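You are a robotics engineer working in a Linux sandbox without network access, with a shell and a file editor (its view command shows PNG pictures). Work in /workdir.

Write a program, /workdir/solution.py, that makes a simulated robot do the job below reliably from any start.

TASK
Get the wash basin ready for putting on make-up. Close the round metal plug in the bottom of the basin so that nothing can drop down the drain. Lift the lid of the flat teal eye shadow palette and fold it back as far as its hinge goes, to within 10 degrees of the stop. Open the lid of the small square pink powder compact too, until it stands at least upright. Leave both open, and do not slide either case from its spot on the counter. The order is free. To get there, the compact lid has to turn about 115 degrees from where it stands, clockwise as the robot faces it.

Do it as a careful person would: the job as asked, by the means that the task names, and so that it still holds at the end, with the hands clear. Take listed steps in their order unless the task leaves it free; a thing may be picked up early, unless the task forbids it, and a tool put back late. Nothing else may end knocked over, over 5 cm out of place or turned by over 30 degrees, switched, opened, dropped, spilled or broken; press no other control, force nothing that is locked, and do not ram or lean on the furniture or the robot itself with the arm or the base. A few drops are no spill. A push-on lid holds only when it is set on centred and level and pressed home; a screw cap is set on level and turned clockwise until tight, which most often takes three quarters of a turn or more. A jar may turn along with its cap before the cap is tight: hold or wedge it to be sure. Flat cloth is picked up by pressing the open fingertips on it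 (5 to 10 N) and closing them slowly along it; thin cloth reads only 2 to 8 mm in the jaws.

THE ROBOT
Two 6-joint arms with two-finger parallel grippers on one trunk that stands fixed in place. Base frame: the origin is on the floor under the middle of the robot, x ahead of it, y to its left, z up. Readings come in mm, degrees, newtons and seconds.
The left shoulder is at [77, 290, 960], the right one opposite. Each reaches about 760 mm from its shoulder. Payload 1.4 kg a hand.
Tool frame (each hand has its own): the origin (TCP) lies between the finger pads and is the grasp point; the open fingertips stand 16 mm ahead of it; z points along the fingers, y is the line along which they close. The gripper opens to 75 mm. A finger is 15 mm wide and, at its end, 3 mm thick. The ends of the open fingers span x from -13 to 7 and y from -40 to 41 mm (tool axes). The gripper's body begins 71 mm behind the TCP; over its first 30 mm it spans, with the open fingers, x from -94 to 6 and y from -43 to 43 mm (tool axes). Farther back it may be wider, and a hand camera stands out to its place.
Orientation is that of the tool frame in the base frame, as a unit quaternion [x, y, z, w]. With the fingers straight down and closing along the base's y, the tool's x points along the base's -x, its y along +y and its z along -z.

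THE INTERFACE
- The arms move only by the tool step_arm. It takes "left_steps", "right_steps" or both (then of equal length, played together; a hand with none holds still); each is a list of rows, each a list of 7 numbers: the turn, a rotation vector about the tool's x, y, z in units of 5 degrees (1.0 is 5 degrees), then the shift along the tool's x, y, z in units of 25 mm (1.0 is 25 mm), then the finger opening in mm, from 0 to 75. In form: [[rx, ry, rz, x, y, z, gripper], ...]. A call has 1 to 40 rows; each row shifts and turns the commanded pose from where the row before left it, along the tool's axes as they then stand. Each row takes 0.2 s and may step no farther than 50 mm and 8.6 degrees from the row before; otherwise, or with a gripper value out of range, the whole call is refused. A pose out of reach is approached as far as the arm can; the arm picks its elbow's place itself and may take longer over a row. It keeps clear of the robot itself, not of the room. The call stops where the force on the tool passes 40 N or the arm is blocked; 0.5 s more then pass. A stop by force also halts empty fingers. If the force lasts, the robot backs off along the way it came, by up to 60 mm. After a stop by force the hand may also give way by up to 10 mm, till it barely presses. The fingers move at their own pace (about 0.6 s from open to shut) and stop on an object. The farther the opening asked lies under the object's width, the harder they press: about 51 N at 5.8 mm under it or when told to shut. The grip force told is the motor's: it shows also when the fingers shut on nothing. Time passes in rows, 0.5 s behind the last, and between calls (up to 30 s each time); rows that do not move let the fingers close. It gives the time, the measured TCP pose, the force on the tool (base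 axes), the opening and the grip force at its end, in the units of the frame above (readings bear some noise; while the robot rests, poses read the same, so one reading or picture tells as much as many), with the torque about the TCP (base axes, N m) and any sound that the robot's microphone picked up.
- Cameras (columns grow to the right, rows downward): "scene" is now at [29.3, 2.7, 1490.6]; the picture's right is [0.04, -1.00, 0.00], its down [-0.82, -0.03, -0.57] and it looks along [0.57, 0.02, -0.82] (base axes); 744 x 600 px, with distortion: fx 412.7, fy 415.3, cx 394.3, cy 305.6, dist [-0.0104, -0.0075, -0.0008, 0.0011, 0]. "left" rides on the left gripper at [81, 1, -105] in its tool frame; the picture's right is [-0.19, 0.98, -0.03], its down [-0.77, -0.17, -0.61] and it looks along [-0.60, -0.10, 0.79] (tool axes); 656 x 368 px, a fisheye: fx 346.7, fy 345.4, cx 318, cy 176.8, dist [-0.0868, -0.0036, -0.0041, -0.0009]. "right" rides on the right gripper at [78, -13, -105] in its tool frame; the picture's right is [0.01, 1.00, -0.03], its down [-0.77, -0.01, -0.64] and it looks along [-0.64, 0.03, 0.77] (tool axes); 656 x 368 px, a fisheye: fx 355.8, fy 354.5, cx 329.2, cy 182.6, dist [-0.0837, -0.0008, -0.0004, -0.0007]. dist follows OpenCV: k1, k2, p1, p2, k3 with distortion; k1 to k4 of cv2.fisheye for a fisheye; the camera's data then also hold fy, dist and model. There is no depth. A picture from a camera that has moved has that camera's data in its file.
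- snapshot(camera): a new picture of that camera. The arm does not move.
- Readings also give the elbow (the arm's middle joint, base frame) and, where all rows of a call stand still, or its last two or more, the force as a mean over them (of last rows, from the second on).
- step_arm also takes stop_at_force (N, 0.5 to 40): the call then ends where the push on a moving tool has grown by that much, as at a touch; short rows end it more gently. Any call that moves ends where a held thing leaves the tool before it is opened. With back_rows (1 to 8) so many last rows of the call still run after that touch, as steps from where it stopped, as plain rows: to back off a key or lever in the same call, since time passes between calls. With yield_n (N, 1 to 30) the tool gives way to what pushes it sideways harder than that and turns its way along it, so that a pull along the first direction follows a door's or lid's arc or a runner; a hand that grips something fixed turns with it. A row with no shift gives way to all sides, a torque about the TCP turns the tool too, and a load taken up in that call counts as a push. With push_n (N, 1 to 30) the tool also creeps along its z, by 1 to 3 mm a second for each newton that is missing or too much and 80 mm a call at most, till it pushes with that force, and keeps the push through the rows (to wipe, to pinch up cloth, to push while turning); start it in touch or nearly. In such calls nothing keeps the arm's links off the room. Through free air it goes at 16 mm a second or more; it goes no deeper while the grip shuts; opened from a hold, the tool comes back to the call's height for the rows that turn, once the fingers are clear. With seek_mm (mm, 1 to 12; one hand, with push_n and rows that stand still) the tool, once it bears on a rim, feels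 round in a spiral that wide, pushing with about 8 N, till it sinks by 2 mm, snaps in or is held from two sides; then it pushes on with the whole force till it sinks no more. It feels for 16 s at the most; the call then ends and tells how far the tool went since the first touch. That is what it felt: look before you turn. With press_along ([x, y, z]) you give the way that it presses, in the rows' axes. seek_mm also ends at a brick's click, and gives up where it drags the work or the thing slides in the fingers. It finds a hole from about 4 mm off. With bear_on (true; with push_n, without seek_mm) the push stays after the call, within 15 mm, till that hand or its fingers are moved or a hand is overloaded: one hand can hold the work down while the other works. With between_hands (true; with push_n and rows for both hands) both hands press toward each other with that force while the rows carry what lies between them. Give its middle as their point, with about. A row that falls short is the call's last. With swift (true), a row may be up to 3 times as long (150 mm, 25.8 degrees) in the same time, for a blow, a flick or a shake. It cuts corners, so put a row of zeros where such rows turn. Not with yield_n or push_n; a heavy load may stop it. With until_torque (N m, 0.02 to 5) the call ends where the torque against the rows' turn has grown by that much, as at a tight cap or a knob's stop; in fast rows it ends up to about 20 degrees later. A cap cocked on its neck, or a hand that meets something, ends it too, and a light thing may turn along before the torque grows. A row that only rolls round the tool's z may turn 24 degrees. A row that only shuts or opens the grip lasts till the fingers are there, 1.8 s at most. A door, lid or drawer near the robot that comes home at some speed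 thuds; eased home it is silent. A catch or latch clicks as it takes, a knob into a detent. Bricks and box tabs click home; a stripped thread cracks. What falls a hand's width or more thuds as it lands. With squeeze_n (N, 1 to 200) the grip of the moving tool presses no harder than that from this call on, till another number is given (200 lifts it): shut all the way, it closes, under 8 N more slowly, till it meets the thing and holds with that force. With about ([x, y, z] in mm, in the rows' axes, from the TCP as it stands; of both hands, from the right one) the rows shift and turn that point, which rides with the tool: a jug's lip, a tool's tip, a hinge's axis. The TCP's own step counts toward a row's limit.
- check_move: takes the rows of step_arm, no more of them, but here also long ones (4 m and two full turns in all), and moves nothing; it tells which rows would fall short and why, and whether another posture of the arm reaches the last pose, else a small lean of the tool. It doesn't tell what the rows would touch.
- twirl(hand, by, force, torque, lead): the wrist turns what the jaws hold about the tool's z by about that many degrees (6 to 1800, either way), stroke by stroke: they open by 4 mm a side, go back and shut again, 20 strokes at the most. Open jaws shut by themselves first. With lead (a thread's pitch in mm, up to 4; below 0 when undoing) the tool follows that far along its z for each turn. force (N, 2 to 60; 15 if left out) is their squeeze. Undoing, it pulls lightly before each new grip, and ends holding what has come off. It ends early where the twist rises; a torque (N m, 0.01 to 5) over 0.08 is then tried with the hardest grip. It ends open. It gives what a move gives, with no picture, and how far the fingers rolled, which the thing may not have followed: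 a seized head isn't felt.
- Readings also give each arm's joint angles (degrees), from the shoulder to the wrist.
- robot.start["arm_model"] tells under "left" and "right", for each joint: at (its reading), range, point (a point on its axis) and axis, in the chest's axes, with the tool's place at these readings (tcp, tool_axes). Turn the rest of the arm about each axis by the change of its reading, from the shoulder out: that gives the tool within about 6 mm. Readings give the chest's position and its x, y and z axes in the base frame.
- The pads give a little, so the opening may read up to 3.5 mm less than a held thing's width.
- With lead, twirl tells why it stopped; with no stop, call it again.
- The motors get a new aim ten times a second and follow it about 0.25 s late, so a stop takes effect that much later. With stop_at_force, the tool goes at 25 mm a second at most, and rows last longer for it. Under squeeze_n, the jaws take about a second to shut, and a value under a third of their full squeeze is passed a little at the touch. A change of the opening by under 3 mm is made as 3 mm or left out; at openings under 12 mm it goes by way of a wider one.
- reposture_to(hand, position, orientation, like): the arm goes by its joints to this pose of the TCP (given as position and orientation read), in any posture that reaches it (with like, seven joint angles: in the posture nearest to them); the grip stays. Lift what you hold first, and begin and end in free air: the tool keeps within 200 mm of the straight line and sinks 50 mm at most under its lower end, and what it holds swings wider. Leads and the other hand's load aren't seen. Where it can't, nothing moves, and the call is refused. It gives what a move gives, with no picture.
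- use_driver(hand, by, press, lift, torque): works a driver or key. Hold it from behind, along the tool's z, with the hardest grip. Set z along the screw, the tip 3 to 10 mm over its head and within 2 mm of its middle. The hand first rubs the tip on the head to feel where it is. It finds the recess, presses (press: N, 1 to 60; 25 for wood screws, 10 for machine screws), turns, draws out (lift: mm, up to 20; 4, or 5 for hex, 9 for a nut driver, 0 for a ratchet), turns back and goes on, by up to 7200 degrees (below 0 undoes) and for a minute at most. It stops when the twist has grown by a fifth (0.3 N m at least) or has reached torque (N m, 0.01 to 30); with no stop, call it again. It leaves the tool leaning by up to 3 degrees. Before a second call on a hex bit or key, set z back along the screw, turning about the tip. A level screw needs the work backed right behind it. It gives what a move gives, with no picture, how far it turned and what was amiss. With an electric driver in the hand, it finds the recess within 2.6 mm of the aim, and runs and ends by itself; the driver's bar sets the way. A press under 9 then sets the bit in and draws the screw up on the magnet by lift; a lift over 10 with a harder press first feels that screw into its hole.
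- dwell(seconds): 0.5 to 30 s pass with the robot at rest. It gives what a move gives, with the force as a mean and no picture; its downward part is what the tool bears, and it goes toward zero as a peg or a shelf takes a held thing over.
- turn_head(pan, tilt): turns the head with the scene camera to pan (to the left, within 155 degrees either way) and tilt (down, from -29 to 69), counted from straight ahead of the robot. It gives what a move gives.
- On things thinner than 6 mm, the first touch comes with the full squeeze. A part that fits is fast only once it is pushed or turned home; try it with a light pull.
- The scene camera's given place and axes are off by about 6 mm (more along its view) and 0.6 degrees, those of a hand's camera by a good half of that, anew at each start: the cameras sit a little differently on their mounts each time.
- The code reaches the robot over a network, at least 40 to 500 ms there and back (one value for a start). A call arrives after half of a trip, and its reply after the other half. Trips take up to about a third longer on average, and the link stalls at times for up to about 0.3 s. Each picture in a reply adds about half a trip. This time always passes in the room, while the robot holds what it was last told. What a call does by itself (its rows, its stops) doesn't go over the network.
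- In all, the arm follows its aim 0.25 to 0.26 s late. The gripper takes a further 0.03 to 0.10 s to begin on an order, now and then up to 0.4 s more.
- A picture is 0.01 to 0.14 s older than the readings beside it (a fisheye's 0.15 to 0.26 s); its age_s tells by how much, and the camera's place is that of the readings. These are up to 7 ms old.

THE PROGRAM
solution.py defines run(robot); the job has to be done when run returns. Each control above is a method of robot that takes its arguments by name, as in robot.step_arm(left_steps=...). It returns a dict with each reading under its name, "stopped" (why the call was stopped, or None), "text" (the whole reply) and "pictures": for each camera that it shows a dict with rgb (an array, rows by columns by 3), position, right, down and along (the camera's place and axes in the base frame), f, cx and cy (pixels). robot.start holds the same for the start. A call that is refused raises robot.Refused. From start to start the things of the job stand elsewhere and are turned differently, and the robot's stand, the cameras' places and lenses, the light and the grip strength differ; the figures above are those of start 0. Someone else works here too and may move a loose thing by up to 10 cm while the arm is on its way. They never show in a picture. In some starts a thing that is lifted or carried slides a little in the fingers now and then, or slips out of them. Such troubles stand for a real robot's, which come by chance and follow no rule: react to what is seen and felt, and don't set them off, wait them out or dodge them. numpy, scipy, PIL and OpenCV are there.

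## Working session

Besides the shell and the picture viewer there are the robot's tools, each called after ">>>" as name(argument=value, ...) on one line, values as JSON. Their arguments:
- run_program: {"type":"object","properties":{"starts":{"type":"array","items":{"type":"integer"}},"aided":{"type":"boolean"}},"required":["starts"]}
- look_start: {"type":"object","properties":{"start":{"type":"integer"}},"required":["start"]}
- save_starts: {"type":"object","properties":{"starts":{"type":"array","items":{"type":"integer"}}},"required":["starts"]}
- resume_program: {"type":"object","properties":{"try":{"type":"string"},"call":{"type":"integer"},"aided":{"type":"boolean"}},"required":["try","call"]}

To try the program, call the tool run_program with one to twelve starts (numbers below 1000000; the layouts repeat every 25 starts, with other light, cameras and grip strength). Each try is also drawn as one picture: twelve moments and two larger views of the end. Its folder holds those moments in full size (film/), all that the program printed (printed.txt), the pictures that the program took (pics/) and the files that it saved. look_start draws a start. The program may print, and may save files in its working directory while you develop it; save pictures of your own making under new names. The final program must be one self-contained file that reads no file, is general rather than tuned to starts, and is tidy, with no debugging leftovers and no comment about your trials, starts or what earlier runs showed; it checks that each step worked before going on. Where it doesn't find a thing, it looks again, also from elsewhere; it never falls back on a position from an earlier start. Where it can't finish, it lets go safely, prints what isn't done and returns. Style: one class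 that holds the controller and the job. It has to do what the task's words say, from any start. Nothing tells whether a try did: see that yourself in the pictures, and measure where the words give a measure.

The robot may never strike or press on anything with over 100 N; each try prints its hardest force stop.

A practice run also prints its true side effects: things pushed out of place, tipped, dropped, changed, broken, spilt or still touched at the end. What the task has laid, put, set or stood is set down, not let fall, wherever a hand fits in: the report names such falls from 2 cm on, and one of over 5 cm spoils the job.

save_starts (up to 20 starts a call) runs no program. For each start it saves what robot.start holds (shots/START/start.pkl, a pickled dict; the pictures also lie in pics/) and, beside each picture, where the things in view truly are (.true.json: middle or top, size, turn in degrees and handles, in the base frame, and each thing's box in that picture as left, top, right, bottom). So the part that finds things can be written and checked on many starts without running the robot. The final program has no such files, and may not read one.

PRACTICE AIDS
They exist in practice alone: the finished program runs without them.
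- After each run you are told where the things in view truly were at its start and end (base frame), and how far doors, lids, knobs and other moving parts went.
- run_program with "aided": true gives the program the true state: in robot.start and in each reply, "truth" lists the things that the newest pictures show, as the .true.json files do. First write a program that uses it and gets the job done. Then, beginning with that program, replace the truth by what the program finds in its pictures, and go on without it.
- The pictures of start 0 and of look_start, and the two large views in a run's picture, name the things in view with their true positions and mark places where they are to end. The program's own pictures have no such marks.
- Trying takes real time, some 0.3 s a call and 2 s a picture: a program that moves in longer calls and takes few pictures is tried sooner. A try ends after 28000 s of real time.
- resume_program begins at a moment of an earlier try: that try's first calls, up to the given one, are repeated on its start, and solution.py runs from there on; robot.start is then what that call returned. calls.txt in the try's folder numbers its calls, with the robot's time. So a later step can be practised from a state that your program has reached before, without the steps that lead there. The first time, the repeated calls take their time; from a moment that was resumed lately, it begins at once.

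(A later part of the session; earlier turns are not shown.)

```bash
cd /workdir && wc -l src/*.py && cat src/a_head.py
```

```text
  133 src/a_head.py
  373 src/b_view.py
   96 src/b_ways.py
  232 src/c_robot.py
   79 src/d_job.py
   66 src/dbg.py
  255 src/e_case.py
   53 src/f_plug.py
   90 src/g_run.py
 1377 total
"""Closes the basin's plug and opens the eye shadow palette and the powder compact.

Lengths are in mm, angles in degrees, poses are 4 x 4 matrices. A case's frame lies in the middle
of its underside: x along the hinge, y toward the tab, z up.
"""
from itertools import product
from types import SimpleNamespace

import cv2
import numpy as np
from scipy.optimize import least_squares
from scipy.spatial.transform import Rotation

X, Y, Z = np.eye(3)
ORIGIN = np.zeros(3)
HANDS = ("left", "right")
OTHER = {"left": "right", "right": "left"}
MIRROR = {"left": -1, "right": 1}
JOINT_RANGE = np.array([[-148, 173], [-88, 118], [2, 175], [-88, 88], [2, 178], [-118, 118]], float)
STRAIGHT_ELBOW = 13.8
JOINT_PLAY = np.array([0.17, 0.75, 0.18, 0.1, 0.06, 0.15])  # half the dead band that friction makes
MOST_LEAD = np.array([1.8, 2.6, 3, 2.8, 2, 2])
PARKED = np.array([12, -32, 97, 10, 70, 0.0])
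TIP, EYE = np.array([0, 0, 16.0]), np.array([85, 0, -108.0])
# Spheres (x, y, z, radius) round the gripper's body, the wrist and the camera, in the tool frame.
HAND_SPHERES = np.array([[x, y, z, 14] for x, z in ((-76, -72), (-8, -48), (-16, -76)) for y in (-46, 46)]
                        + [[-44, 0, -122, 32], [-44, 0, -166, 42], [42, 0, -112, 16], [*EYE, 22]], float)
FINGER_SPHERES = np.array([[x, y, z, r] for x, z, r in ((-3, 2, 14), (-22, -32, 24)) for y in (-38, 38)], float)
FINGER_SHAPE = np.array([[6, 0, 16], [-5, 0, 16], [-85, 0, -71], [6, 0, -71.0]])


def unit(v):
    return np.asarray(v, float) / np.linalg.norm(v, axis=-1, keepdims=True)


def pose(position=ORIGIN, rotation=np.eye(3)):
    result = np.eye(4)
    result[:3, :3], result[:3, 3] = rotation, position
    return result


def turn(axis, degrees, about=ORIGIN):
    rotation = Rotation.from_rotvec(unit(axis) * np.radians(degrees)).as_matrix()
    return pose(about - rotation @ about, rotation)


def axes(z, x):
    """Rotation with this z axis and an x axis as near as can be to the one given."""
    z = unit(z)
    x = unit(x - z * (x @ z))
    return np.column_stack([x, np.cross(z, x), z])


def apply(frame, points):
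    return np.asarray(points, float) @ frame[:3, :3].T + frame[:3, 3]


def inverse(frame):
    return pose(-frame[:3, :3].T @ frame[:3, 3], frame[:3, :3].T)


def twist(frame):
    """The rotation vector of a pose, in degrees."""
    return np.degrees(Rotation.from_matrix(frame[:3, :3]).as_rotvec())


def nudge(x, about=ORIGIN):
    """Pose that turns by the rotation vector x[3:6] about a point and shifts by x[:3]."""
    rotation = Rotation.from_rotvec(np.radians(x[3:6])).as_matrix()
    return pose(x[:3] + about - rotation @ about, rotation)


def spin(index, radians):
    """Rotation about the x, y or z axis."""
    c, s = np.cos(radians), np.sin(radians)
    i, j = (index + 1) % 3, (index + 2) % 3
    result = np.eye(3)
    result[i, i], result[j, j], result[j, i], result[i, j] = c, c, s, -s
    return result


def from_box(points, low, high):
    return np.linalg.norm(np.maximum(0, np.maximum(np.subtract(low, points), points - high)), axis=-1)


def sphere_gap(first, second):
    return (np.linalg.norm(first[0][:, None] - second[0], axis=-1) - first[1][:, None] - second[1]).min()


WRIST_TO_TOOL = pose([166.3, 0, -44], spin(1, np.pi / 2))


def shoulder(hand):
    return np.array([60, -300 * MIRROR[hand], 960.0])


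def chain(hand, joints):
    """Forward kinematics: the tool's pose, and a point on and the axis of each joint."""
    s, q = MIRROR[hand], np.radians(joints)
    links = (([0, 0, 0], 2, s, 0), ([20, 0, 0], 1, 1, 0), ([0, 0, 264], 1, 1, np.pi / 2),
             ([245, 0, 60], 1, 1, 0), ([74, 0, 0], 2, -s, np.pi / 2), ([0, 0, 0], 0, s, 0))
    point, rotation, points, directions = shoulder(hand), np.eye(3), [], []
    for angle, (offset, index, sign, zero) in zip(q, links):
        point = point + rotation @ offset
        points.append(point)
        directions.append(sign * rotation[:, index])
        rotation = rotation @ spin(index, sign * (angle - zero))
    return pose(point, rotation) @ WRIST_TO_TOOL, np.array(points), np.array(directions)


def joints_for(hand, tool):
    """Inverse kinematics; the farther a pose lies out of reach, the more the elbow comes out overstretched."""
    s, wrist = MIRROR[hand], tool @ inverse(WRIST_TO_TOOL)
    w = wrist[:3, 3] - shoulder(hand)
    yaw = np.arctan2(w[1], w[0])
    local = spin(2, -yaw) @ wrist[:3, :3]
    pitch, swing = np.arctan2(-local[2, 0], local[0, 0]), np.arcsin(np.clip(local[1, 0], -1, 1))
    rest = (spin(1, pitch) @ spin(2, swing)).T @ local
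    out, up = np.hypot(w[0], w[1]) - 20 - 74 * np.cos(pitch), w[2] + 74 * np.sin(pitch)
    upper, fore = 264, np.hypot(245, 60)
    cosine = (out ** 2 + up ** 2 - upper ** 2 - fore ** 2) / (2 * upper * fore)
    bend = np.arccos(max(cosine, -1)) if cosine < 1 else -min(np.arccosh(cosine), 1.5)
    lift = np.arctan2(out, up) - np.arctan2(fore * np.sin(bend), upper + fore * np.cos(bend))
    elbow = bend + np.arctan2(60, 245)
    return np.degrees([s * yaw, lift, elbow, pitch - lift - elbow + np.pi / 2, np.pi / 2 - s * swing,
                       s * np.arctan2(rest[2, 1], rest[1, 1])])


def jacobian(hand, joints, point):
    """Motion of a tool point (mm per radian) and turn of the tool, for each joint."""
    tool, points, directions = chain(hand, joints)
    return np.vstack([np.cross(directions, apply(tool, point) - points).T, directions.T])
```

```bash
cd /workdir && cat src/b_ways.py src/c_robot.py
```

```text
AJAR, TIPPED = 60, 4
OPEN_ENOUGH = {"palette": 109, "compact": 96}


def case_spheres(case):
    """Spheres (x, y, z, radius) that cover a case."""
    width, depth = CASE_SIZE[case.kind]
    base = np.array(list(product(np.linspace(12 - width / 2, width / 2 - 12, 4), (12 - depth / 2, depth / 2 - 12), [10]))) * case.scale
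    return np.c_[apply(case.frame, np.vstack([base, apply(lid_swing(case, case.lid), base)])), np.full(16, 18)]


def finger_gap(first, second):
    """Distance between the fingers of two tool poses, as seen along the case's depth."""
    if abs(first[:3, 1] @ second[:3, 1]) < 0.5:
        return np.inf
    shapes = [apply(tool, FINGER_SHAPE)[:, [0, 2]] for tool in (first, second)]
    normals = unit(np.vstack([np.roll(shape, 1, 0) - shape for shape in shapes])) @ [[0, 1], [-1, 0]]
    a, b = (shape @ normals.T for shape in shapes)
    return np.maximum(a.min(0) - b.max(0), b.min(0) - a.max(0)).max()


def edge_grip(case, x, lean, side, depth, up=1, roll=0, across=Y):
    """A pinch on two opposite edges of the shut case, from above (up = 1) or from below.

    With a roll above 0 the rear finger reaches deeper; depth is that of the other one. Where the
    jaws barely fit, the way brings the deeper finger to its edge first.
    """
    length = CASE_SIZE[case.kind] @ across[:2]
    span = length + TAB_LENGTH * (up > 0 and abs(x) < 5) * across[1]
    spare, along, lead = 75 - span * case.scale, np.cross(across, Z), -1 if roll < 0 else 1
    full, edge = depth + span * np.sin(np.radians(abs(roll))), case.scale * (length / 2 if lead > 0 else span - length / 2)

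    def stage(sunk, gap, tilt):
        tip = x * along - lead * (edge + gap) * across + (LID_TOP * case.scale * (up > 0) - up * sunk) * Z
        return turn(along, up * tilt, tip) @ astride(tip + 37.5 * lead * across, lean, side, up, across)

    way = [stage(-14, spare / 2, roll), stage(full, spare / 2, roll)]
    if spare < 12:
        way[:1] = [stage(-10, 4, 11 * lead), stage(8, 3.5, 11 * lead), stage(8, -1.5, 11 * lead), stage(max(full, 10), -1.5, roll)]
    tab = apply(inverse(way[-1]), list(product((-7.5, 7.5), [0], (13, 17))))[:, [0, 2]].tolist()
    grazes = span == length and max(cv2.pointPolygonTest(np.float32(FINGER_SHAPE[:, [0, 2]]), p, True) for p in tab) > -4
    part = lid_swing(case, case.lid * (up > 0))
    return SimpleNamespace(way=part @ way, frame=part @ way[-1], normal=up * part[:3, 2], rise=25, span=span, opening=75,
                           part="lid" if up > 0 else "base", lid=case.lid,
                           cost=0.1 * abs(lean) + 0.15 * abs(x) + 100 * grazes * across[1])


def face_grip(case, x, lean, side, lid):
    """A pinch on both faces of the lid when it stands at this angle."""
    front = CASE_SIZE[case.kind][1] * case.scale / 2
    edge = lid_swing(case, lid) @ pose([x, front, (HINGE_HEIGHT + LID_TOP) * case.scale / 2], spin(0, -np.pi / 2))
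    way = [edge @ astride(-0.7 * front * Z, lean, side) @ pose(back * unit(EYE - TIP)) for back in (25, 0)]
    return SimpleNamespace(way=way, frame=way[-1], normal=edge[:3, 2], rise=-10, span=LID_TOP - HINGE_HEIGHT, opening=40,
                           part="faces", lid=lid, place=(x, lean, side), cost=0.1 * abs(lean) + 0.3 * abs(x))


def clamped(held, swing):
    """A case in the tool's frame with its lid flat between the jaws, and the changes still open to it."""
    lid = lid_swing(held, held.lid)
    normal = (held.frame @ lid)[:3, 2]
    frame = nudge(np.r_[ORIGIN, np.degrees(np.cross(normal, Y) * np.sign(normal[1]))]) @ held.frame
    frame[1, 3] -= apply(frame @ lid, Z * (HINGE_HEIGHT + LID_TOP) * held.scale / 2)[1]

    def about(axis, point):
        return np.r_[np.radians(np.cross(axis, Z * BASE_TOP - point)), axis]

    pinch, spread = inverse(frame)[:3, 3], np.zeros((7, 7))
    spread[:3, :3] = lid[:3, :3] * [3, 3, 0.7]
    spread[:6, 3:6] = np.transpose([about(axis, pinch) for axis in (lid[:3, :3] * [0.5, 0.5, 2]).T])
    spread[:, 6] = np.r_[about(-swing * X, hinge(held)), swing]
    return changed(held, frame=frame), spread


def lid_push(case, x, lean, side, stance):
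    """The way of shut fingertips that push the lid farther back from inside."""
    grip = face_grip(case, x, lean, side, stance)
    touch = np.array([x, CASE_SIZE[case.kind][1] * case.scale / 2 - 10, HINGE_HEIGHT * case.scale - 6])
    end = OPEN_ENOUGH[case.kind] + 7
    angles = (case.lid - 15, (case.lid + end) / 2, end)
    way = [pose(apply(lid_swing(case, angle), touch), grip.frame[:3, :3]) @ pose(-TIP) for angle in angles]
    return changed(grip, way=[way[0] @ pose(30 * unit(EYE - TIP))] + way, frame=way[-1], opening=0, part="none",
                   cost=grip.cost + 0.2 * abs(case.lid - 25 - stance))


def stand_off(case, grip):
    """The pose before a grip's way in from which the camera sees the whole case, the fingers well clear of it."""
    start = grip.way[0]
    shifts = np.array(list(product(range(-60, 161, 10), [0], range(-160, 1, 10))), float)
    shifts = shifts[shifts @ start[:3, :3].T @ grip.normal >= grip.rise]
    points = apply(inverse(start), case_spheres(changed(case, frame=np.eye(4)))[:, :3]) - shifts[:, None]
    bearings = np.degrees(np.arctan2(EYE[0] - points[..., 0], points[..., 2] - EYE[2]))
    hidden = np.maximum(0, np.abs(bearings - 38) - 18).mean(1)
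    near = np.maximum(0, 65 - np.linalg.norm((points - TIP)[..., ::2], axis=-1).min(1))
    return start @ pose(shifts[np.argmin(40 * hidden + 10 * near + np.linalg.norm(shifts, axis=1))])


class LidMisjudged(RuntimeError):
    """A look has shown the lid at another angle than was planned for."""


class Basin:
    """The controller and the job."""

    def __init__(self, robot):
        self.robot = robot
        self.state = dict(robot.start)
        self.aim = {hand: self.tool(hand) for hand in HANDS}
        self.opening = {hand: 75.0 for hand in HANDS}
        self.way = {hand: np.zeros(6) for hand in HANDS}
        self.mount = {}
        self.held = {}
        self.seen = self.untouched = self.room = None
        self.bottle_front = 20
        self.homes = {}
        self.lids = {}
        self.exits = {}
        self.chance = np.random.default_rng(0)

    # ---- readings

    def tool(self, hand):
        return pose(self.state[hand + "_position"], Rotation.from_quat(self.state[hand + "_orientation"]).as_matrix())

    def joints(self, hand):
        read = np.delete(self.state[hand + "_joint angles"], 2)
        return read + np.clip(joints_for(hand, self.tool(hand)) - read, -0.3, 0.3) / 3

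    def width(self, hand):
        return self.state[hand + "_gripper_width"]

    def lag(self, hand):
        """How far each joint stays behind its aim."""
        return joints_for(hand, self.aim[hand]) - self.joints(hand)

    def check_holds(self):
        lost = [self.held.pop(hand) for hand, held in list(self.held.items()) if self.width(hand) < 0.6 * held.width]
        if lost:
            raise RuntimeError(f"the {lost[0].kind} has slipped from a hand")

    def look(self, name):
        self.state.update(self.robot.snapshot(camera=name))
        shot = self.state["pictures"][name]
        u, _, v = np.linalg.svd(np.column_stack([shot["right"], shot["down"], shot["along"]]))
        camera = self.tool(name) @ self.mount[name] if name in self.mount else pose(shot["position"], u @ v)
        matrix = np.array([[shot["f"], 0, shot["cx"]], [0, shot["fy"], shot["cy"]], [0, 0, 1]])
        self.seen = SimpleNamespace(rgb=np.asarray(shot["rgb"], np.float32), camera=camera, matrix=matrix,
                                    dist=np.array(shot["dist"], float), fisheye=shot["model"] == "fisheye")
        return self.seen

    # ---- motion

    def follow(self, paths, **options):
        """Plays a list of poses for each hand named. Returns why it stopped early, or None."""
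        count = max(len(path) for path in paths.values())
        for first in range(0, count, 40):
            steps, aims = {}, {}
            for hand, path in paths.items():
                aims[hand], steps[hand + "_steps"] = self.aim[hand], []
                for index in range(first, min(count, first + 40)):
                    target = path[min(index, len(path) - 1)]
                    change = inverse(aims[hand]) @ target
                    steps[hand + "_steps"].append(np.r_[twist(change) / 5, change[:3, 3] / 25, self.opening[hand]].tolist())
                    turned = joints_for(hand, target) - joints_for(hand, aims[hand])
                    aims[hand], self.way[hand] = target, np.clip(self.way[hand] + turned / JOINT_PLAY, -1, 1)
            self.state.update(self.robot.step_arm(**steps, **options))
            self.aim.update(aims)
            reason = self.state["stopped"] or ("out of reach" if "out of reach" in self.state["text"] else None)
            if reason:
                self.aim.update({hand: self.tool(hand) for hand in paths})
            self.check_holds()
            if reason:
                return reason
        return None

    def line(self, hand, *targets, mm=25, degrees=6):
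        """Poses on straight lines from the hand's aim through the targets."""
        start, path = self.aim[hand], []
        for target in targets:
            shift, spun = target[:3, 3] - start[:3, 3], twist(target @ inverse(start))
            count = int(max(np.linalg.norm(shift) / mm, np.linalg.norm(spun) / degrees)) + 1
            path += [nudge(np.r_[shift, spun] * step / count, start[:3, 3]) @ start for step in range(1, count + 1)]
            start = target
        return path

    def sweep(self, hand, *postures):
        """Poses that take the joints evenly from the hand's aim through the postures."""
        start, path = joints_for(hand, self.aim[hand]), []
        for posture in postures:
            count = int(np.abs(posture - start).max() / 5) + 1
            path += [chain(hand, q)[0] for q in np.linspace(start, posture, count + 1)[1:]]
            start = posture
        return self.line(hand, *path, mm=48, degrees=8.4)

    def move(self, hand, *targets, mm=25, degrees=6, **options):
        return self.follow({hand: self.line(hand, *targets, mm=mm, degrees=degrees)}, **options)

    def grip(self, hand, opening, **options):
        self.opening[hand] = float(opening)
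        self.follow({hand: [self.aim[hand]] * 2}, **options)
        return self.width(hand)

    def settle(self, hand, target, point=TIP, tries=4, within=1.5, mm=8):
        """Brings a tool point to its place in the target pose, leaving the last millimetres to the light joints."""
        goal, wanted = apply(target, point), self.posture(hand, target, point)
        for _ in range(tries):
            q, here = self.joints(hand), apply(self.tool(hand), point)
            change = wanted - q
            coarse = np.linalg.norm(goal - here) > 9 or abs(change[1:4].sum()) > 3.5 or np.abs(change[[0, 4, 5]]).max() > 4
            change *= np.abs(change) > ([0.35, 0.5, 0, 0, 0, 0.4] if coarse else [0.5, 90, 90, 90, 0, 0.6])
            rest = goal - here - apply(chain(hand, q + change)[0], point) + apply(chain(hand, q)[0], point)
            light = np.radians(jacobian(hand, q + change, point)[:3]) * [0, 0, 1, 1, 1, 0]
            change += light.T @ np.linalg.solve(light @ light.T + 0.3 * np.eye(3), rest - 0.3 * (not coarse) * (goal - here))
            lead = self.lag(hand) + JOINT_PLAY * (np.sign(change) - self.way[hand]) * (np.abs(change) > 0.5)
            lead = np.clip(lead, -MOST_LEAD, MOST_LEAD)
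            count = int(max(np.linalg.norm(goal - here) / mm, np.abs(change).max() / 4)) + 1
            postures = [q + lead + change * min(1, step / count) for step in range(1, count + 2)]
            eased = postures[-1] - JOINT_PLAY * np.eye(6)[1] * (np.sign(change[1]) or self.way[hand][1])
            path = [chain(hand, posture)[0] for posture in postures + [eased, eased]]
            if self.move(hand, *path, mm=45) or "leant" in self.state["text"]:
                raise RuntimeError(f"the {hand} arm is in something's way")
            if np.linalg.norm(apply(self.tool(hand), point) - goal) < within:
                return

    # ---- planning

    @staticmethod
    def spheres(hand, posture):
        """Centres and radii of spheres that cover the arm down to the gripper's body."""
        tool, points, directions = chain(hand, posture)
        motor = apply(pose(points[4], axes(-MIRROR[hand] * directions[4], directions[3])), list(product((-17, 17), (-17, 17), [81])))
        centres = np.vstack([apply(tool, HAND_SPHERES[:, :3]), motor, np.linspace(points[2], points[3], 5)])
        return centres, np.r_[HAND_SPHERES[:, 3], [16] * 4, 50, [42] * 4]

    def room_gap(self, points):
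        """Distance of points from the robot's table, the walls and the fittings behind the bowl."""
        p = apply(inverse(self.room), points)
        taps = from_box(p, [60, -115, 0], [220, 60, 95])
        shelf = from_box(p, [135, -270, 215], [220, -85, 440])
        bottle = from_box(p, [self.bottle_front, -250, 0], [220, -155, 185])
        switches = from_box(p, [-290, 315, 360], [-190, 340, 440])
        table = from_box(points, [-200, -520, 880], [200, 520, 922])
        return np.min([340 - p[:, 1], 205 - p[:, 0], taps, shelf, bottle, switches, table], axis=0)

    def clearance(self, hand, posture):
        """The arm's distance from the room; the counter, whose height is seen best, counts as 15 mm lower."""
        centres, radii = self.spheres(hand, posture)
        p = apply(inverse(self.room), centres)
        p[:, 2] += PLUG_DEPTH * np.maximum(0, 1 - (((p[:, :2] - [-22, 10]) / [130, 200]) ** 2).sum(1)) ** 0.75
        counter = from_box(p, [-240, -285, -800], [220, 340, 0])
        return (np.minimum(self.room_gap(centres), 15 + np.where(counter > 0, counter, p[:, 2])) - radii).min()

    @staticmethod
    def slack(posture):
        """Degrees left to the nearest joint limit, or millimetres to the stretched arm."""
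        bend = posture[2] - STRAIGHT_ELBOW
        return min((posture - JOINT_RANGE[:, 0]).min(), (JOINT_RANGE[:, 1] - posture).min(), bend * abs(bend) / 51)

    def posture(self, hand, target, point=TIP):
        """The joints for a pose. Where it is just out of reach, the tool tilts about a point, mostly in the jaws' plane."""
        def tilted(x):
            return joints_for(hand, target @ nudge(np.r_[ORIGIN, x * [0.25, 1, 0.25]], point))

        x = least_squares(lambda x: np.r_[x / 5, max(0, 5 - self.slack(tilted(x)))], ORIGIN).x
        if self.slack(tilted(x)) < 1 or np.linalg.norm(x) > 30:
            raise RuntimeError("a pose is out of reach")
        return tilted(x)

    def viewpoints(self, hand, target, distance=230):
        """Postures from which the hand's camera sees a point, the best first."""
        found = []
        for azimuth, elevation, roll, more in product(range(0, 360, 20), (40, 50, 60, 70), (-60, -30, 0, 30, 60), (0, 60)):
            sight = spin(2, np.radians(azimuth)) @ spin(1, np.radians(elevation)) @ X
            rotation = axes(sight, -Z) @ spin(2, np.radians(roll)) @ spin(1, np.radians(45))
            posture = joints_for(hand, pose(target - (distance + more) * sight - rotation @ EYE, rotation))
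            if self.slack(posture) > 6 and self.clearance(hand, posture) > 35:
                found.append((0.15 * abs(roll) + 0.15 * more + 0.05 * abs(posture[5]) - elevation, posture))
        return [posture for _, posture in sorted(found, key=lambda item: item[0])]

    def tip_spheres(self, hand, posture):
        """Centres and radii of spheres that cover the fingers and what they hold."""
        balls = np.vstack([FINGER_SPHERES] + ([case_spheres(self.held[hand])] if hand in self.held else []))
        return apply(chain(hand, posture)[0], balls[:, :3]), balls[:, 3]

    def route(self, hand, goal):
        """Postures that lead to a goal, by a detour where the room or the other arm is in the way."""
        def parts(side, posture):
            return [np.concatenate(both) for both in zip(self.spheres(side, posture), self.tip_spheres(side, posture))]

        def margins(posture):
            centres, radii = self.tip_spheres(hand, posture)
            free = (np.minimum(self.room_gap(centres), centres[:, 2] - self.room[2, 3] - 70) - radii).min()
            upright = (chain(hand, posture)[0] @ held.frame)[2, 2] if held and held.grip.part == "faces" else 1
            return self.clearance(hand, posture), free, sphere_gap(parts(hand, posture), other), 40 + 50 * upright

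        def risk(stations):
            gaps = np.array([margins(q) for a, b in zip(stations, stations[1:]) for q in np.linspace(a, b, 10)])
            gone = np.cumsum(np.repeat(np.abs(np.diff(stations, axis=0)).max(1), 10) / 9 * (np.arange(len(gaps)) % 10 > 0))[:, None]
            wanted = np.minimum(np.minimum(gaps[0] + 0.5 * gone, gaps[-1] + 0.5 * (gone[-1] - gone)), 40)
            return (wanted - gaps).max()

        held, other = self.held.get(hand), parts(OTHER[hand], self.joints(OTHER[hand]))
        best, least = np.linspace(self.joints(hand), goal, 4), np.inf
        for attempt in range(250):
            trial = best.copy()
            if attempt:
                trial[1:3] += self.chance.uniform() * (self.chance.normal(0, 14, (2, 6)) + self.chance.uniform(0, 0.4) * (PARKED - best[1:3]))
                trial[1:3] = np.clip(trial[1:3], JOINT_RANGE[:, 0] + [14, 14, 25, 14, 14, 14], JOINT_RANGE[:, 1] - 14)
            cost = risk(trial)
            if cost < least - 1:
                best, least = trial, cost
            if least < 4:
                break
        return best[1:]

    def travel(self, hand, goal):
        for _ in range(3):
            if np.abs(goal - self.joints(hand)).max() < 2:
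                return
            reason = self.follow({hand: self.sweep(hand, *self.route(hand, goal))})
            if reason and "force" in reason:
                break
            if not reason:
                # In free air a large lag can only mean that the aim on record has drifted from the robot's own.
                self.aim[hand] = chain(hand, self.joints(hand) + np.clip(self.lag(hand), -MOST_LEAD / 2, MOST_LEAD / 2))[0]
                return
        raise RuntimeError(f"the {hand} arm was stopped on its way")
```

```bash
cd /workdir && cat src/d_job.py src/e_case.py
```

```text
    # ---- finding things

    def spot(self, kind):
        """Finds a shut case with the head's camera, turning the head and the arms aside if need be."""
        for attempt, pan in enumerate((None, 15, 45, -15)):
            if pan is not None:
                self.state.update(self.robot.turn_head(pan=pan, tilt=52))
            if attempt > 1:
                self.follow({hand: self.sweep(hand, PARKED - [0, 0, 8 * attempt, 0, 0, 0]) for hand in HANDS})
            view = self.look("scene")
            case = spot_case(view, kind, USUAL_COUNTER_HEIGHT)
            if case is not None:
                return changed(case, tab=tab_evidence(view, case))
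        raise RuntimeError(f"the {kind} is nowhere to be seen")

    def survey(self):
        """Sets the room's frame: over the plug on the counter's level, x toward the taps."""
        self.calibrate()
        palette, compact = (self.spot(kind).frame[:3, 3] for kind in CASE_SIZE)
        view = self.seen
        plug, clearness = spot_plug(view, (palette + compact) / 2 - PLUG_DEPTH * Z, 230)
        if clearness < 0.025:
            raise RuntimeError("the plug is nowhere to be seen")
        heading = edge_heading(view, plug + PLUG_DEPTH * Z)
        turns = [spin(2, heading + quarter * np.pi / 2) for quarter in range(4)]
        self.room = pose(plug + PLUG_DEPTH * Z, max(turns, key=lambda r: r[:, 1] @ (palette - compact)))
        self.bottle_front = max(20, apply(inverse(self.room), compact)[0] + 55)

    def calibrate(self):
        """Raises the hands and finds how their cameras sit, from the fingertips against changing backgrounds."""
        views = {hand: [] for hand in HANDS}
        for swing in (60, 45, 30, 15, 0):
            self.follow({hand: self.sweep(hand, PARKED + [0, 0, 0, swing, 0, 0]) for hand in HANDS})
            for hand in HANDS:
                views[hand].append(self.look(hand))
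        for hand, (*others, view) in views.items():
            light = np.percentile([each.rgb.max(-1) for each in (*others, view)], 75, axis=0)
            self.mount[hand] = fit_mount(view, light, inverse(self.tool(hand)) @ view.camera)

    def track(self, name, case, spread, least=0.3, any_lid=False):
        """The case as a new picture shows it; the columns of spread are the changes that are to be expected."""
        view, spread = self.look(name), spread * np.r_[np.ones(6), bool(case.lid)]
        rough = match_case(view, case, spread, any_lid) if case.lid or any_lid or spread.max() > 5 else case
        fit = fit_case(view, rough, np.clip(spread, -5, 5), (5, 3, 3) if rough.lid else (12, 6, 4, 3))
        if fit.support < 0.7 and rough is case:
            other = fit_case(view, match_case(view, case, 2 * spread), spread, (8, 4, 3))
            fit = other if other.miss < fit.miss - 0.15 else fit
        if fit.support < least:
            raise RuntimeError(f"the {name} camera has lost the {case.kind}")
        return fit

    def inspect(self, kind):
        """Finds a case and, from close by, the side that bears its tab."""
        case = self.spot(kind)
        centre = apply(case.frame, LID_TOP * Z)
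        hand = min(HANDS, key=lambda h: np.linalg.norm(centre - shoulder(h)))
        postures, tab = self.viewpoints(hand, centre), case.tab
        for _ in range(4):
            if not postures:
                break
            self.travel(hand, postures[0])
            close = self.track(hand, case, FAR, least=0.5)
            tab = tab + tab_evidence(self.seen, close)
            if np.diff(np.sort(tab))[-1] > 0.12:
                break
            eyes = [apply(chain(hand, q)[0], EYE) for q in postures]
            postures = [q for q, eye in zip(postures, eyes) if np.linalg.norm(eye - eyes[0]) > 50]
        self.travel(hand, PARKED)
        if np.linalg.norm(self.spot(kind).frame[:3, 3] - case.frame[:3, 3]) > 5:
            raise RuntimeError(f"the {kind} has been moved")
        return changed(case, frame=case.frame @ turn(Z, 90 * np.argmax(tab)))

    def from_above(self, case):
        """The case where the head's camera sees it on the counter, with the arms out of the way."""
        for hand in HANDS:
            self.travel(hand, PARKED)
        return self.track("scene", case, ON_COUNTER, least=0.15)


    # ---- gripping a case

    @staticmethod
    def lifting_grips(case):
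        if case.kind == "compact":
            choices = [(0, 0, X), (0, 0, Y)]
        else:
            end = CASE_SIZE[case.kind][0] * case.scale / 2 - 10
            choices = product([side * x for x in (22, 36, end) for side in (-1, 1)], (-8, -4, 0, 4, 8), [Y])
        grips = []
        for (x, roll, across), lean, side, deepest in product(choices, range(-60, 61, 4), (1, -1), (12, 9)):
            depth = deepest + abs(lean) / 20 - 1.1 * abs(roll)
            if depth > 5:
                grip = edge_grip(case, x, lean, side, depth, roll=roll, across=across)
                grips.append(changed(grip, cost=grip.cost + 0.5 * abs(roll) + 14 - depth))
        return grips

    @staticmethod
    def lid_places(case):
        end = CASE_SIZE[case.kind][0] * case.scale / 2 - 12
        return product((0,) if case.kind == "compact" else (0, -end / 2, end / 2, -end, end), range(-70, 71, 5), (1, -1))

    def setting_grips(self, case):
        stances = {STOP + TIPPED: 0, 103: 6 if case.kind == "compact" else 25, 88: 27, 75: 30, 62: 35}
        grips = [face_grip(case, *place, stance) for place in self.lid_places(case) for stance in stances]
        return [changed(grip, cost=grip.cost + stances[grip.lid]) for grip in grips]

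    def pushing_ways(self, case):
        return [lid_push(case, *place, case.lid - less) for place in self.lid_places(case) for less in (0, 12, 25, 40, 55)]

    @staticmethod
    def passing_grips(held, up):
        """Pinches on the lid (up = 1) or on the base of a held case that keep clear of the holder's fingers."""
        def cleared(grip):
            return changed(grip, cost=grip.cost + 3 * max(0, 7 - finger_gap(grip.frame, inverse(held.frame))))

        if up < 0:
            places, depth, roll = (-17, 17, -21, 21), 8, 1.5
        else:
            places, depth, roll = ((-22, 22), 6.5, 2) if held.kind == "palette" else ((0,), 7, -2)
        return [min((cleared(edge_grip(held, x, lean, side, depth, up, roll)) for x in places), key=lambda grip: grip.cost)
                for lean, side in product((-34, -17, 17, 34), (1, -1))]

    def best_grip(self, frame, grips, hands=HANDS):
        """The hand and the grip that suit a case in this pose best."""
        best = SimpleNamespace(score=-np.inf)
        for grip, hand in product(sorted(grips, key=lambda grip: grip.cost), hands):
            posture = joints_for(hand, frame @ grip.frame)
            slack = self.slack(posture)
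            score = min(slack, 25) - 2 * max(0, 14 - slack) - grip.cost
            if slack > 3 and score > best.score:
                gap = self.clearance(hand, posture)
                score -= max(0, 35 - gap) + 5 * max(0, 19 - gap)
                if gap > 0 and score > best.score and all(self.slack(joints_for(hand, frame @ tool)) > 2 for tool in grip.way):
                    best = changed(grip, hand=hand, score=score)
        if best.score == -np.inf:
            raise RuntimeError("no grip is within reach")
        return best

    def approach(self, case, grip, any_lid=False):
        """Follows a grip's way in, steering by the hand's camera. Returns the case as last seen."""
        def placed(tool):
            return case.frame @ lid_swing(case, (case.lid - grip.lid) * (grip.part in ("lid", "faces"))) @ tool

        hand = grip.hand
        self.opening[hand] = 75.0
        start = stand_off(case, grip)
        self.travel(hand, self.posture(hand, case.frame @ start))
        case = self.track(hand, case, FAR, least=0.4, any_lid=any_lid)
        if self.held and abs(case.lid - grip.lid) > 20:
            self.held[OTHER[hand]].lid = case.lid
            raise LidMisjudged("the lid doesn't stand as expected")
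        self.opening[hand] = grip.opening
        outward = grip.normal @ grip.frame[:3, :3]
        self.exits[hand] = outward + unit(EYE - TIP)
        for share in (0, 0.3, 0.65) if grip.part == "faces" else (0.2, 0.65):
            self.settle(hand, placed((1 - share) * start + share * grip.way[0]), tries=2, within=4, mm=15)
            case = self.track(hand, case, NEAR)
        self.untouched, index = (self.seen, case), 0
        for _ in range(3 * len(grip.way)):
            target = placed(grip.way[index])
            along = unit(np.cross(target[:3, 1], target[:3, :3] @ outward))
            target[:3, 3] += along * np.clip((apply(self.tool(hand), TIP) - apply(target, TIP)) @ along, -2, 2)
            self.settle(hand, target, tries=3, mm=4)
            case = self.track(hand, case, NEAR)
            short = (apply(inverse(placed(grip.way[index])) @ self.tool(hand), TIP) - TIP) @ outward
            index = 0 if short > 5.5 and grip.part != "none" else index + 1
            if index == len(grip.way):
                return case
        raise RuntimeError(f"the {hand} fingers don't get round the {case.kind}")

    def take(self, case, grip, any_lid=False):
        """Pinches the case. Returns where it stood before it was touched, as this arm reads it."""
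        hand, case = grip.hand, self.approach(case, grip, any_lid)
        expected = grip.span * case.scale
        width = self.grip(hand, max(0, expected - 9), squeeze_n=20) + 0.4
        if abs(width - expected) > 2.5 + 0.04 * expected * (not self.held):
            raise RuntimeError(f"the {hand} hand has missed the {case.kind}")
        if not self.held and not case.lid:
            case = rescaled(self.seen, case, width / grip.span)
        width = self.grip(hand, 0, squeeze_n=200)
        self.held[hand] = changed(case, frame=inverse(self.tool(hand)) @ case.frame, grip=grip, width=width)
        self.review(hand)
        return rescaled(*self.untouched, case.scale).frame

    def review(self, hand, swing=3):
        """Looks how the case lies in the hand. Only a hand on the lid's faces sees how far it is open."""
        held = self.held[hand]
        if held.grip.part == "faces":
            self.held[hand], spread = clamped(held, swing)
            case = self.track(hand, self.carried(hand), spread, least=0)
        else:
            case = changed(self.track(hand, self.carried(hand), NEAR, least=0), lid=held.lid)
        self.held[hand] = changed(case, frame=inverse(self.tool(hand)) @ case.frame)
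        return self.held[hand]

    def carried(self, hand):
        return changed(self.held[hand], frame=self.tool(hand) @ self.held[hand].frame)

    def release(self, hand):
        """Lets go of what the hand holds, if anything, and draws the fingers away from the work."""
        self.grip(hand, self.held.pop(hand).grip.opening if hand in self.held else 75)
        self.withdraw(hand)

    def withdraw(self, hand):
        if hand in self.exits:
            away = self.aim[hand] @ pose(70 * unit(self.exits.pop(hand)))
            self.move(hand, *[chain(hand, self.posture(hand, tool))[0] for tool in self.line(hand, away, mm=10)])

    def lift(self, hand, height=40):
        start, aim = self.tool(hand), self.aim[hand]
        self.move(hand, pose(50 * Z) @ aim, mm=5)
        if self.tool(hand)[2, 3] < start[2, 3] + 12:
            self.move(hand, aim)
            self.release(hand)
            raise RuntimeError("the case doesn't come off the counter")
        self.move(hand, pose((height - 30) * Z) @ self.aim[hand] @ pose(-20 * Z), mm=10)

    def set_down(self, hand, home, stance):
        """Stands the case on a spot, its lid at this angle to the counter, and lets go."""
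        def over(height):
            held = self.held[hand]
            return pose(height * Z) @ home @ lid_swing(held, stance - held.lid) @ inverse(held.frame)

        hover = 14 + 1.1 * max(0, self.held[hand].lid - stance)
        self.travel(hand, self.posture(hand, over(hover + 28) @ pose(30 * unit(EYE - TIP))))
        held = self.review(hand, swing=12)
        pivot = apply(held.frame, hinge(held))
        self.settle(hand, over(hover), pivot)
        for height in (-3, -9, -15):
            self.settle(hand, over(height), pivot, tries=1, mm=2)
            if apply(self.tool(hand), pivot)[2] > apply(over(height), pivot)[2] + 3.5:
                break
        case = changed(held, frame=self.tool(hand) @ held.frame @ lid_swing(held, held.lid - stance), lid=min(stance, STOP))
        self.release(hand)
        self.lids[case.kind] = self.track(hand, case, 2 * NEAR, least=0).lid

    # ---- working with both hands

    def meeting(self, holder, held, grips, swing):
        """The other hand's best grip on a held case, with the posture in which the holder offers it."""
        hand = OTHER[holder]
        now = np.r_[self.joints(holder), self.joints(hand)]

        def stations(grip):
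            hold, half = inverse(held.frame), lid_swing(held, swing / 2)
            away = pose(35 * grip.normal) @ grip.frame @ pose(35 * unit(EYE - TIP))
            return [(hold, grip.frame), (inverse(half) @ hold, half @ grip.frame),
                    (hold, stand_off(held, grip)), (inverse(half) @ hold, half @ away)]

        def merit(frame, index, floor):
            score = -grips[index].cost - from_box(frame[:3, 3], [320, -150, 980], [450, 150, 1200])
            score -= 60 * (held.lid > 30) * max(0, -0.1 - (frame @ turn(X, -swing / 2))[2, 2])
            postures, ease = [], 30
            for side, tool in zip((holder, hand) * 4, np.concatenate(tools[index])):
                q = joints_for(side, frame @ tool)
                ease = min(ease, self.slack(q), 82 - abs(q[4] - 90), 165 - q[2])
                postures.append((side, q))
                if score + 1.5 * ease < floor:
                    return -np.inf
            score += 1.5 * ease - 0.02 * np.abs(np.r_[postures[0][1], postures[1][1]] - now).sum()
            if score > floor:
                gap = min(sphere_gap(self.spheres(*a), self.spheres(*b)) for a, b in zip(postures[::2], postures[1::2]))
                score += min(0, gap - 25) + min(0, *(self.clearance(*item) - 50 for item in postures))
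            return score

        tools, found = [stations(grip) for grip in grips], [(-100, pose(), 0)] * 4
        for rotation in Rotation.random(2500, self.chance).as_matrix():
            frame = pose(self.chance.uniform([330, -120, 990], [440, 120, 1180]), rotation)
            found += [(merit(frame, index, found[3][0]), frame, index) for index in range(len(grips))]
            found = sorted(found, key=lambda item: -item[0])[:4]
        for size, rank in product(np.linspace(1, 0.2, 150), range(4)):
            score, frame, index = found[rank]
            frame = nudge(size * self.chance.normal(size=6) * np.repeat([20, 10], 3), frame[:3, 3]) @ frame
            found[rank] = max(found[rank], (merit(frame, index, score), frame, index), key=lambda item: item[0])
        score, frame, index = max(found, key=lambda item: item[0])
        return changed(grips[index], hand=hand, score=score, offer=joints_for(holder, frame @ inverse(held.frame)))

    def base_grips(self, held, setting):
        """Pinches on the base, the dearer the worse the other hand can reach the lid's faces later on."""
        grips, faces = self.passing_grips(held, -1), [face_grip(held, *setting.place, AJAR)]
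        for grip in grips:
            ajar = changed(held, frame=inverse(grip.frame), lid=AJAR)
            grip.cost += max(0, 20 - self.meeting(OTHER[setting.hand], ajar, faces, STOP - AJAR).score)
        return grips

    def join(self, holder, grips, swing=0, any_lid=False):
        """The free hand takes one of these grips on the case that the holder has."""
        grip = self.meeting(holder, self.held[holder], grips, swing)
        if grip.score + grip.cost < -15:
            raise RuntimeError("the hands find no place to meet")
        self.travel(grip.hand, PARKED)
        self.travel(holder, grip.offer)
        self.review(holder)
        self.take(self.carried(holder), grip, any_lid)

    def unfold(self, upper, degrees):
        """Turns the lid, which the upper hand holds, and the base apart."""
        paths = {}
        for hand in HANDS:
            held, end = self.held[hand], degrees / 2 if hand == upper else -degrees / 2
            paths[hand] = [self.aim[hand] @ held.frame @ lid_swing(held, angle) @ inverse(held.frame) for angle in np.linspace(0, end, 20)]
        for held in self.held.values():
            held.lid += degrees
        self.held[upper].frame = self.held[upper].frame @ lid_swing(self.held[upper], -degrees)
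        if self.follow(paths):
            raise RuntimeError("the hands were stopped while turning the lid")

    def open_in_hands(self, setting):
        """One hand holds the base of the lifted case while the other turns the lid, and ends up carrying the case by it."""
        upper, lower, unsure = setting.hand, OTHER[setting.hand], False
        for _ in range(8):
            if not self.held:
                raise RuntimeError("the case has slipped from the fingers")
            try:
                if upper in self.held and self.held[upper].grip.part == "faces":
                    self.release(lower)
                    return self.travel(lower, PARKED)
                if lower not in self.held:
                    self.release(lower)
                    self.join(upper, self.base_grips(self.review(upper), setting), any_lid=unsure)
                self.release(upper)
                held = self.review(lower)
                if held.lid < 35:
                    self.join(lower, self.passing_grips(held, 1), AJAR - held.lid, unsure)
                    self.unfold(upper, AJAR - self.held[upper].lid)
                else:
                    self.join(lower, [face_grip(held, *setting.place, held.lid)], STOP - held.lid, unsure)
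                    self.unfold(upper, STOP - 2 - self.held[upper].lid)
                unsure = False
            except RuntimeError as trouble:
                print(f"Trying again, as {trouble}.")
                unsure = not isinstance(trouble, LidMisjudged)
        raise RuntimeError("the hands don't get the lid open")
```

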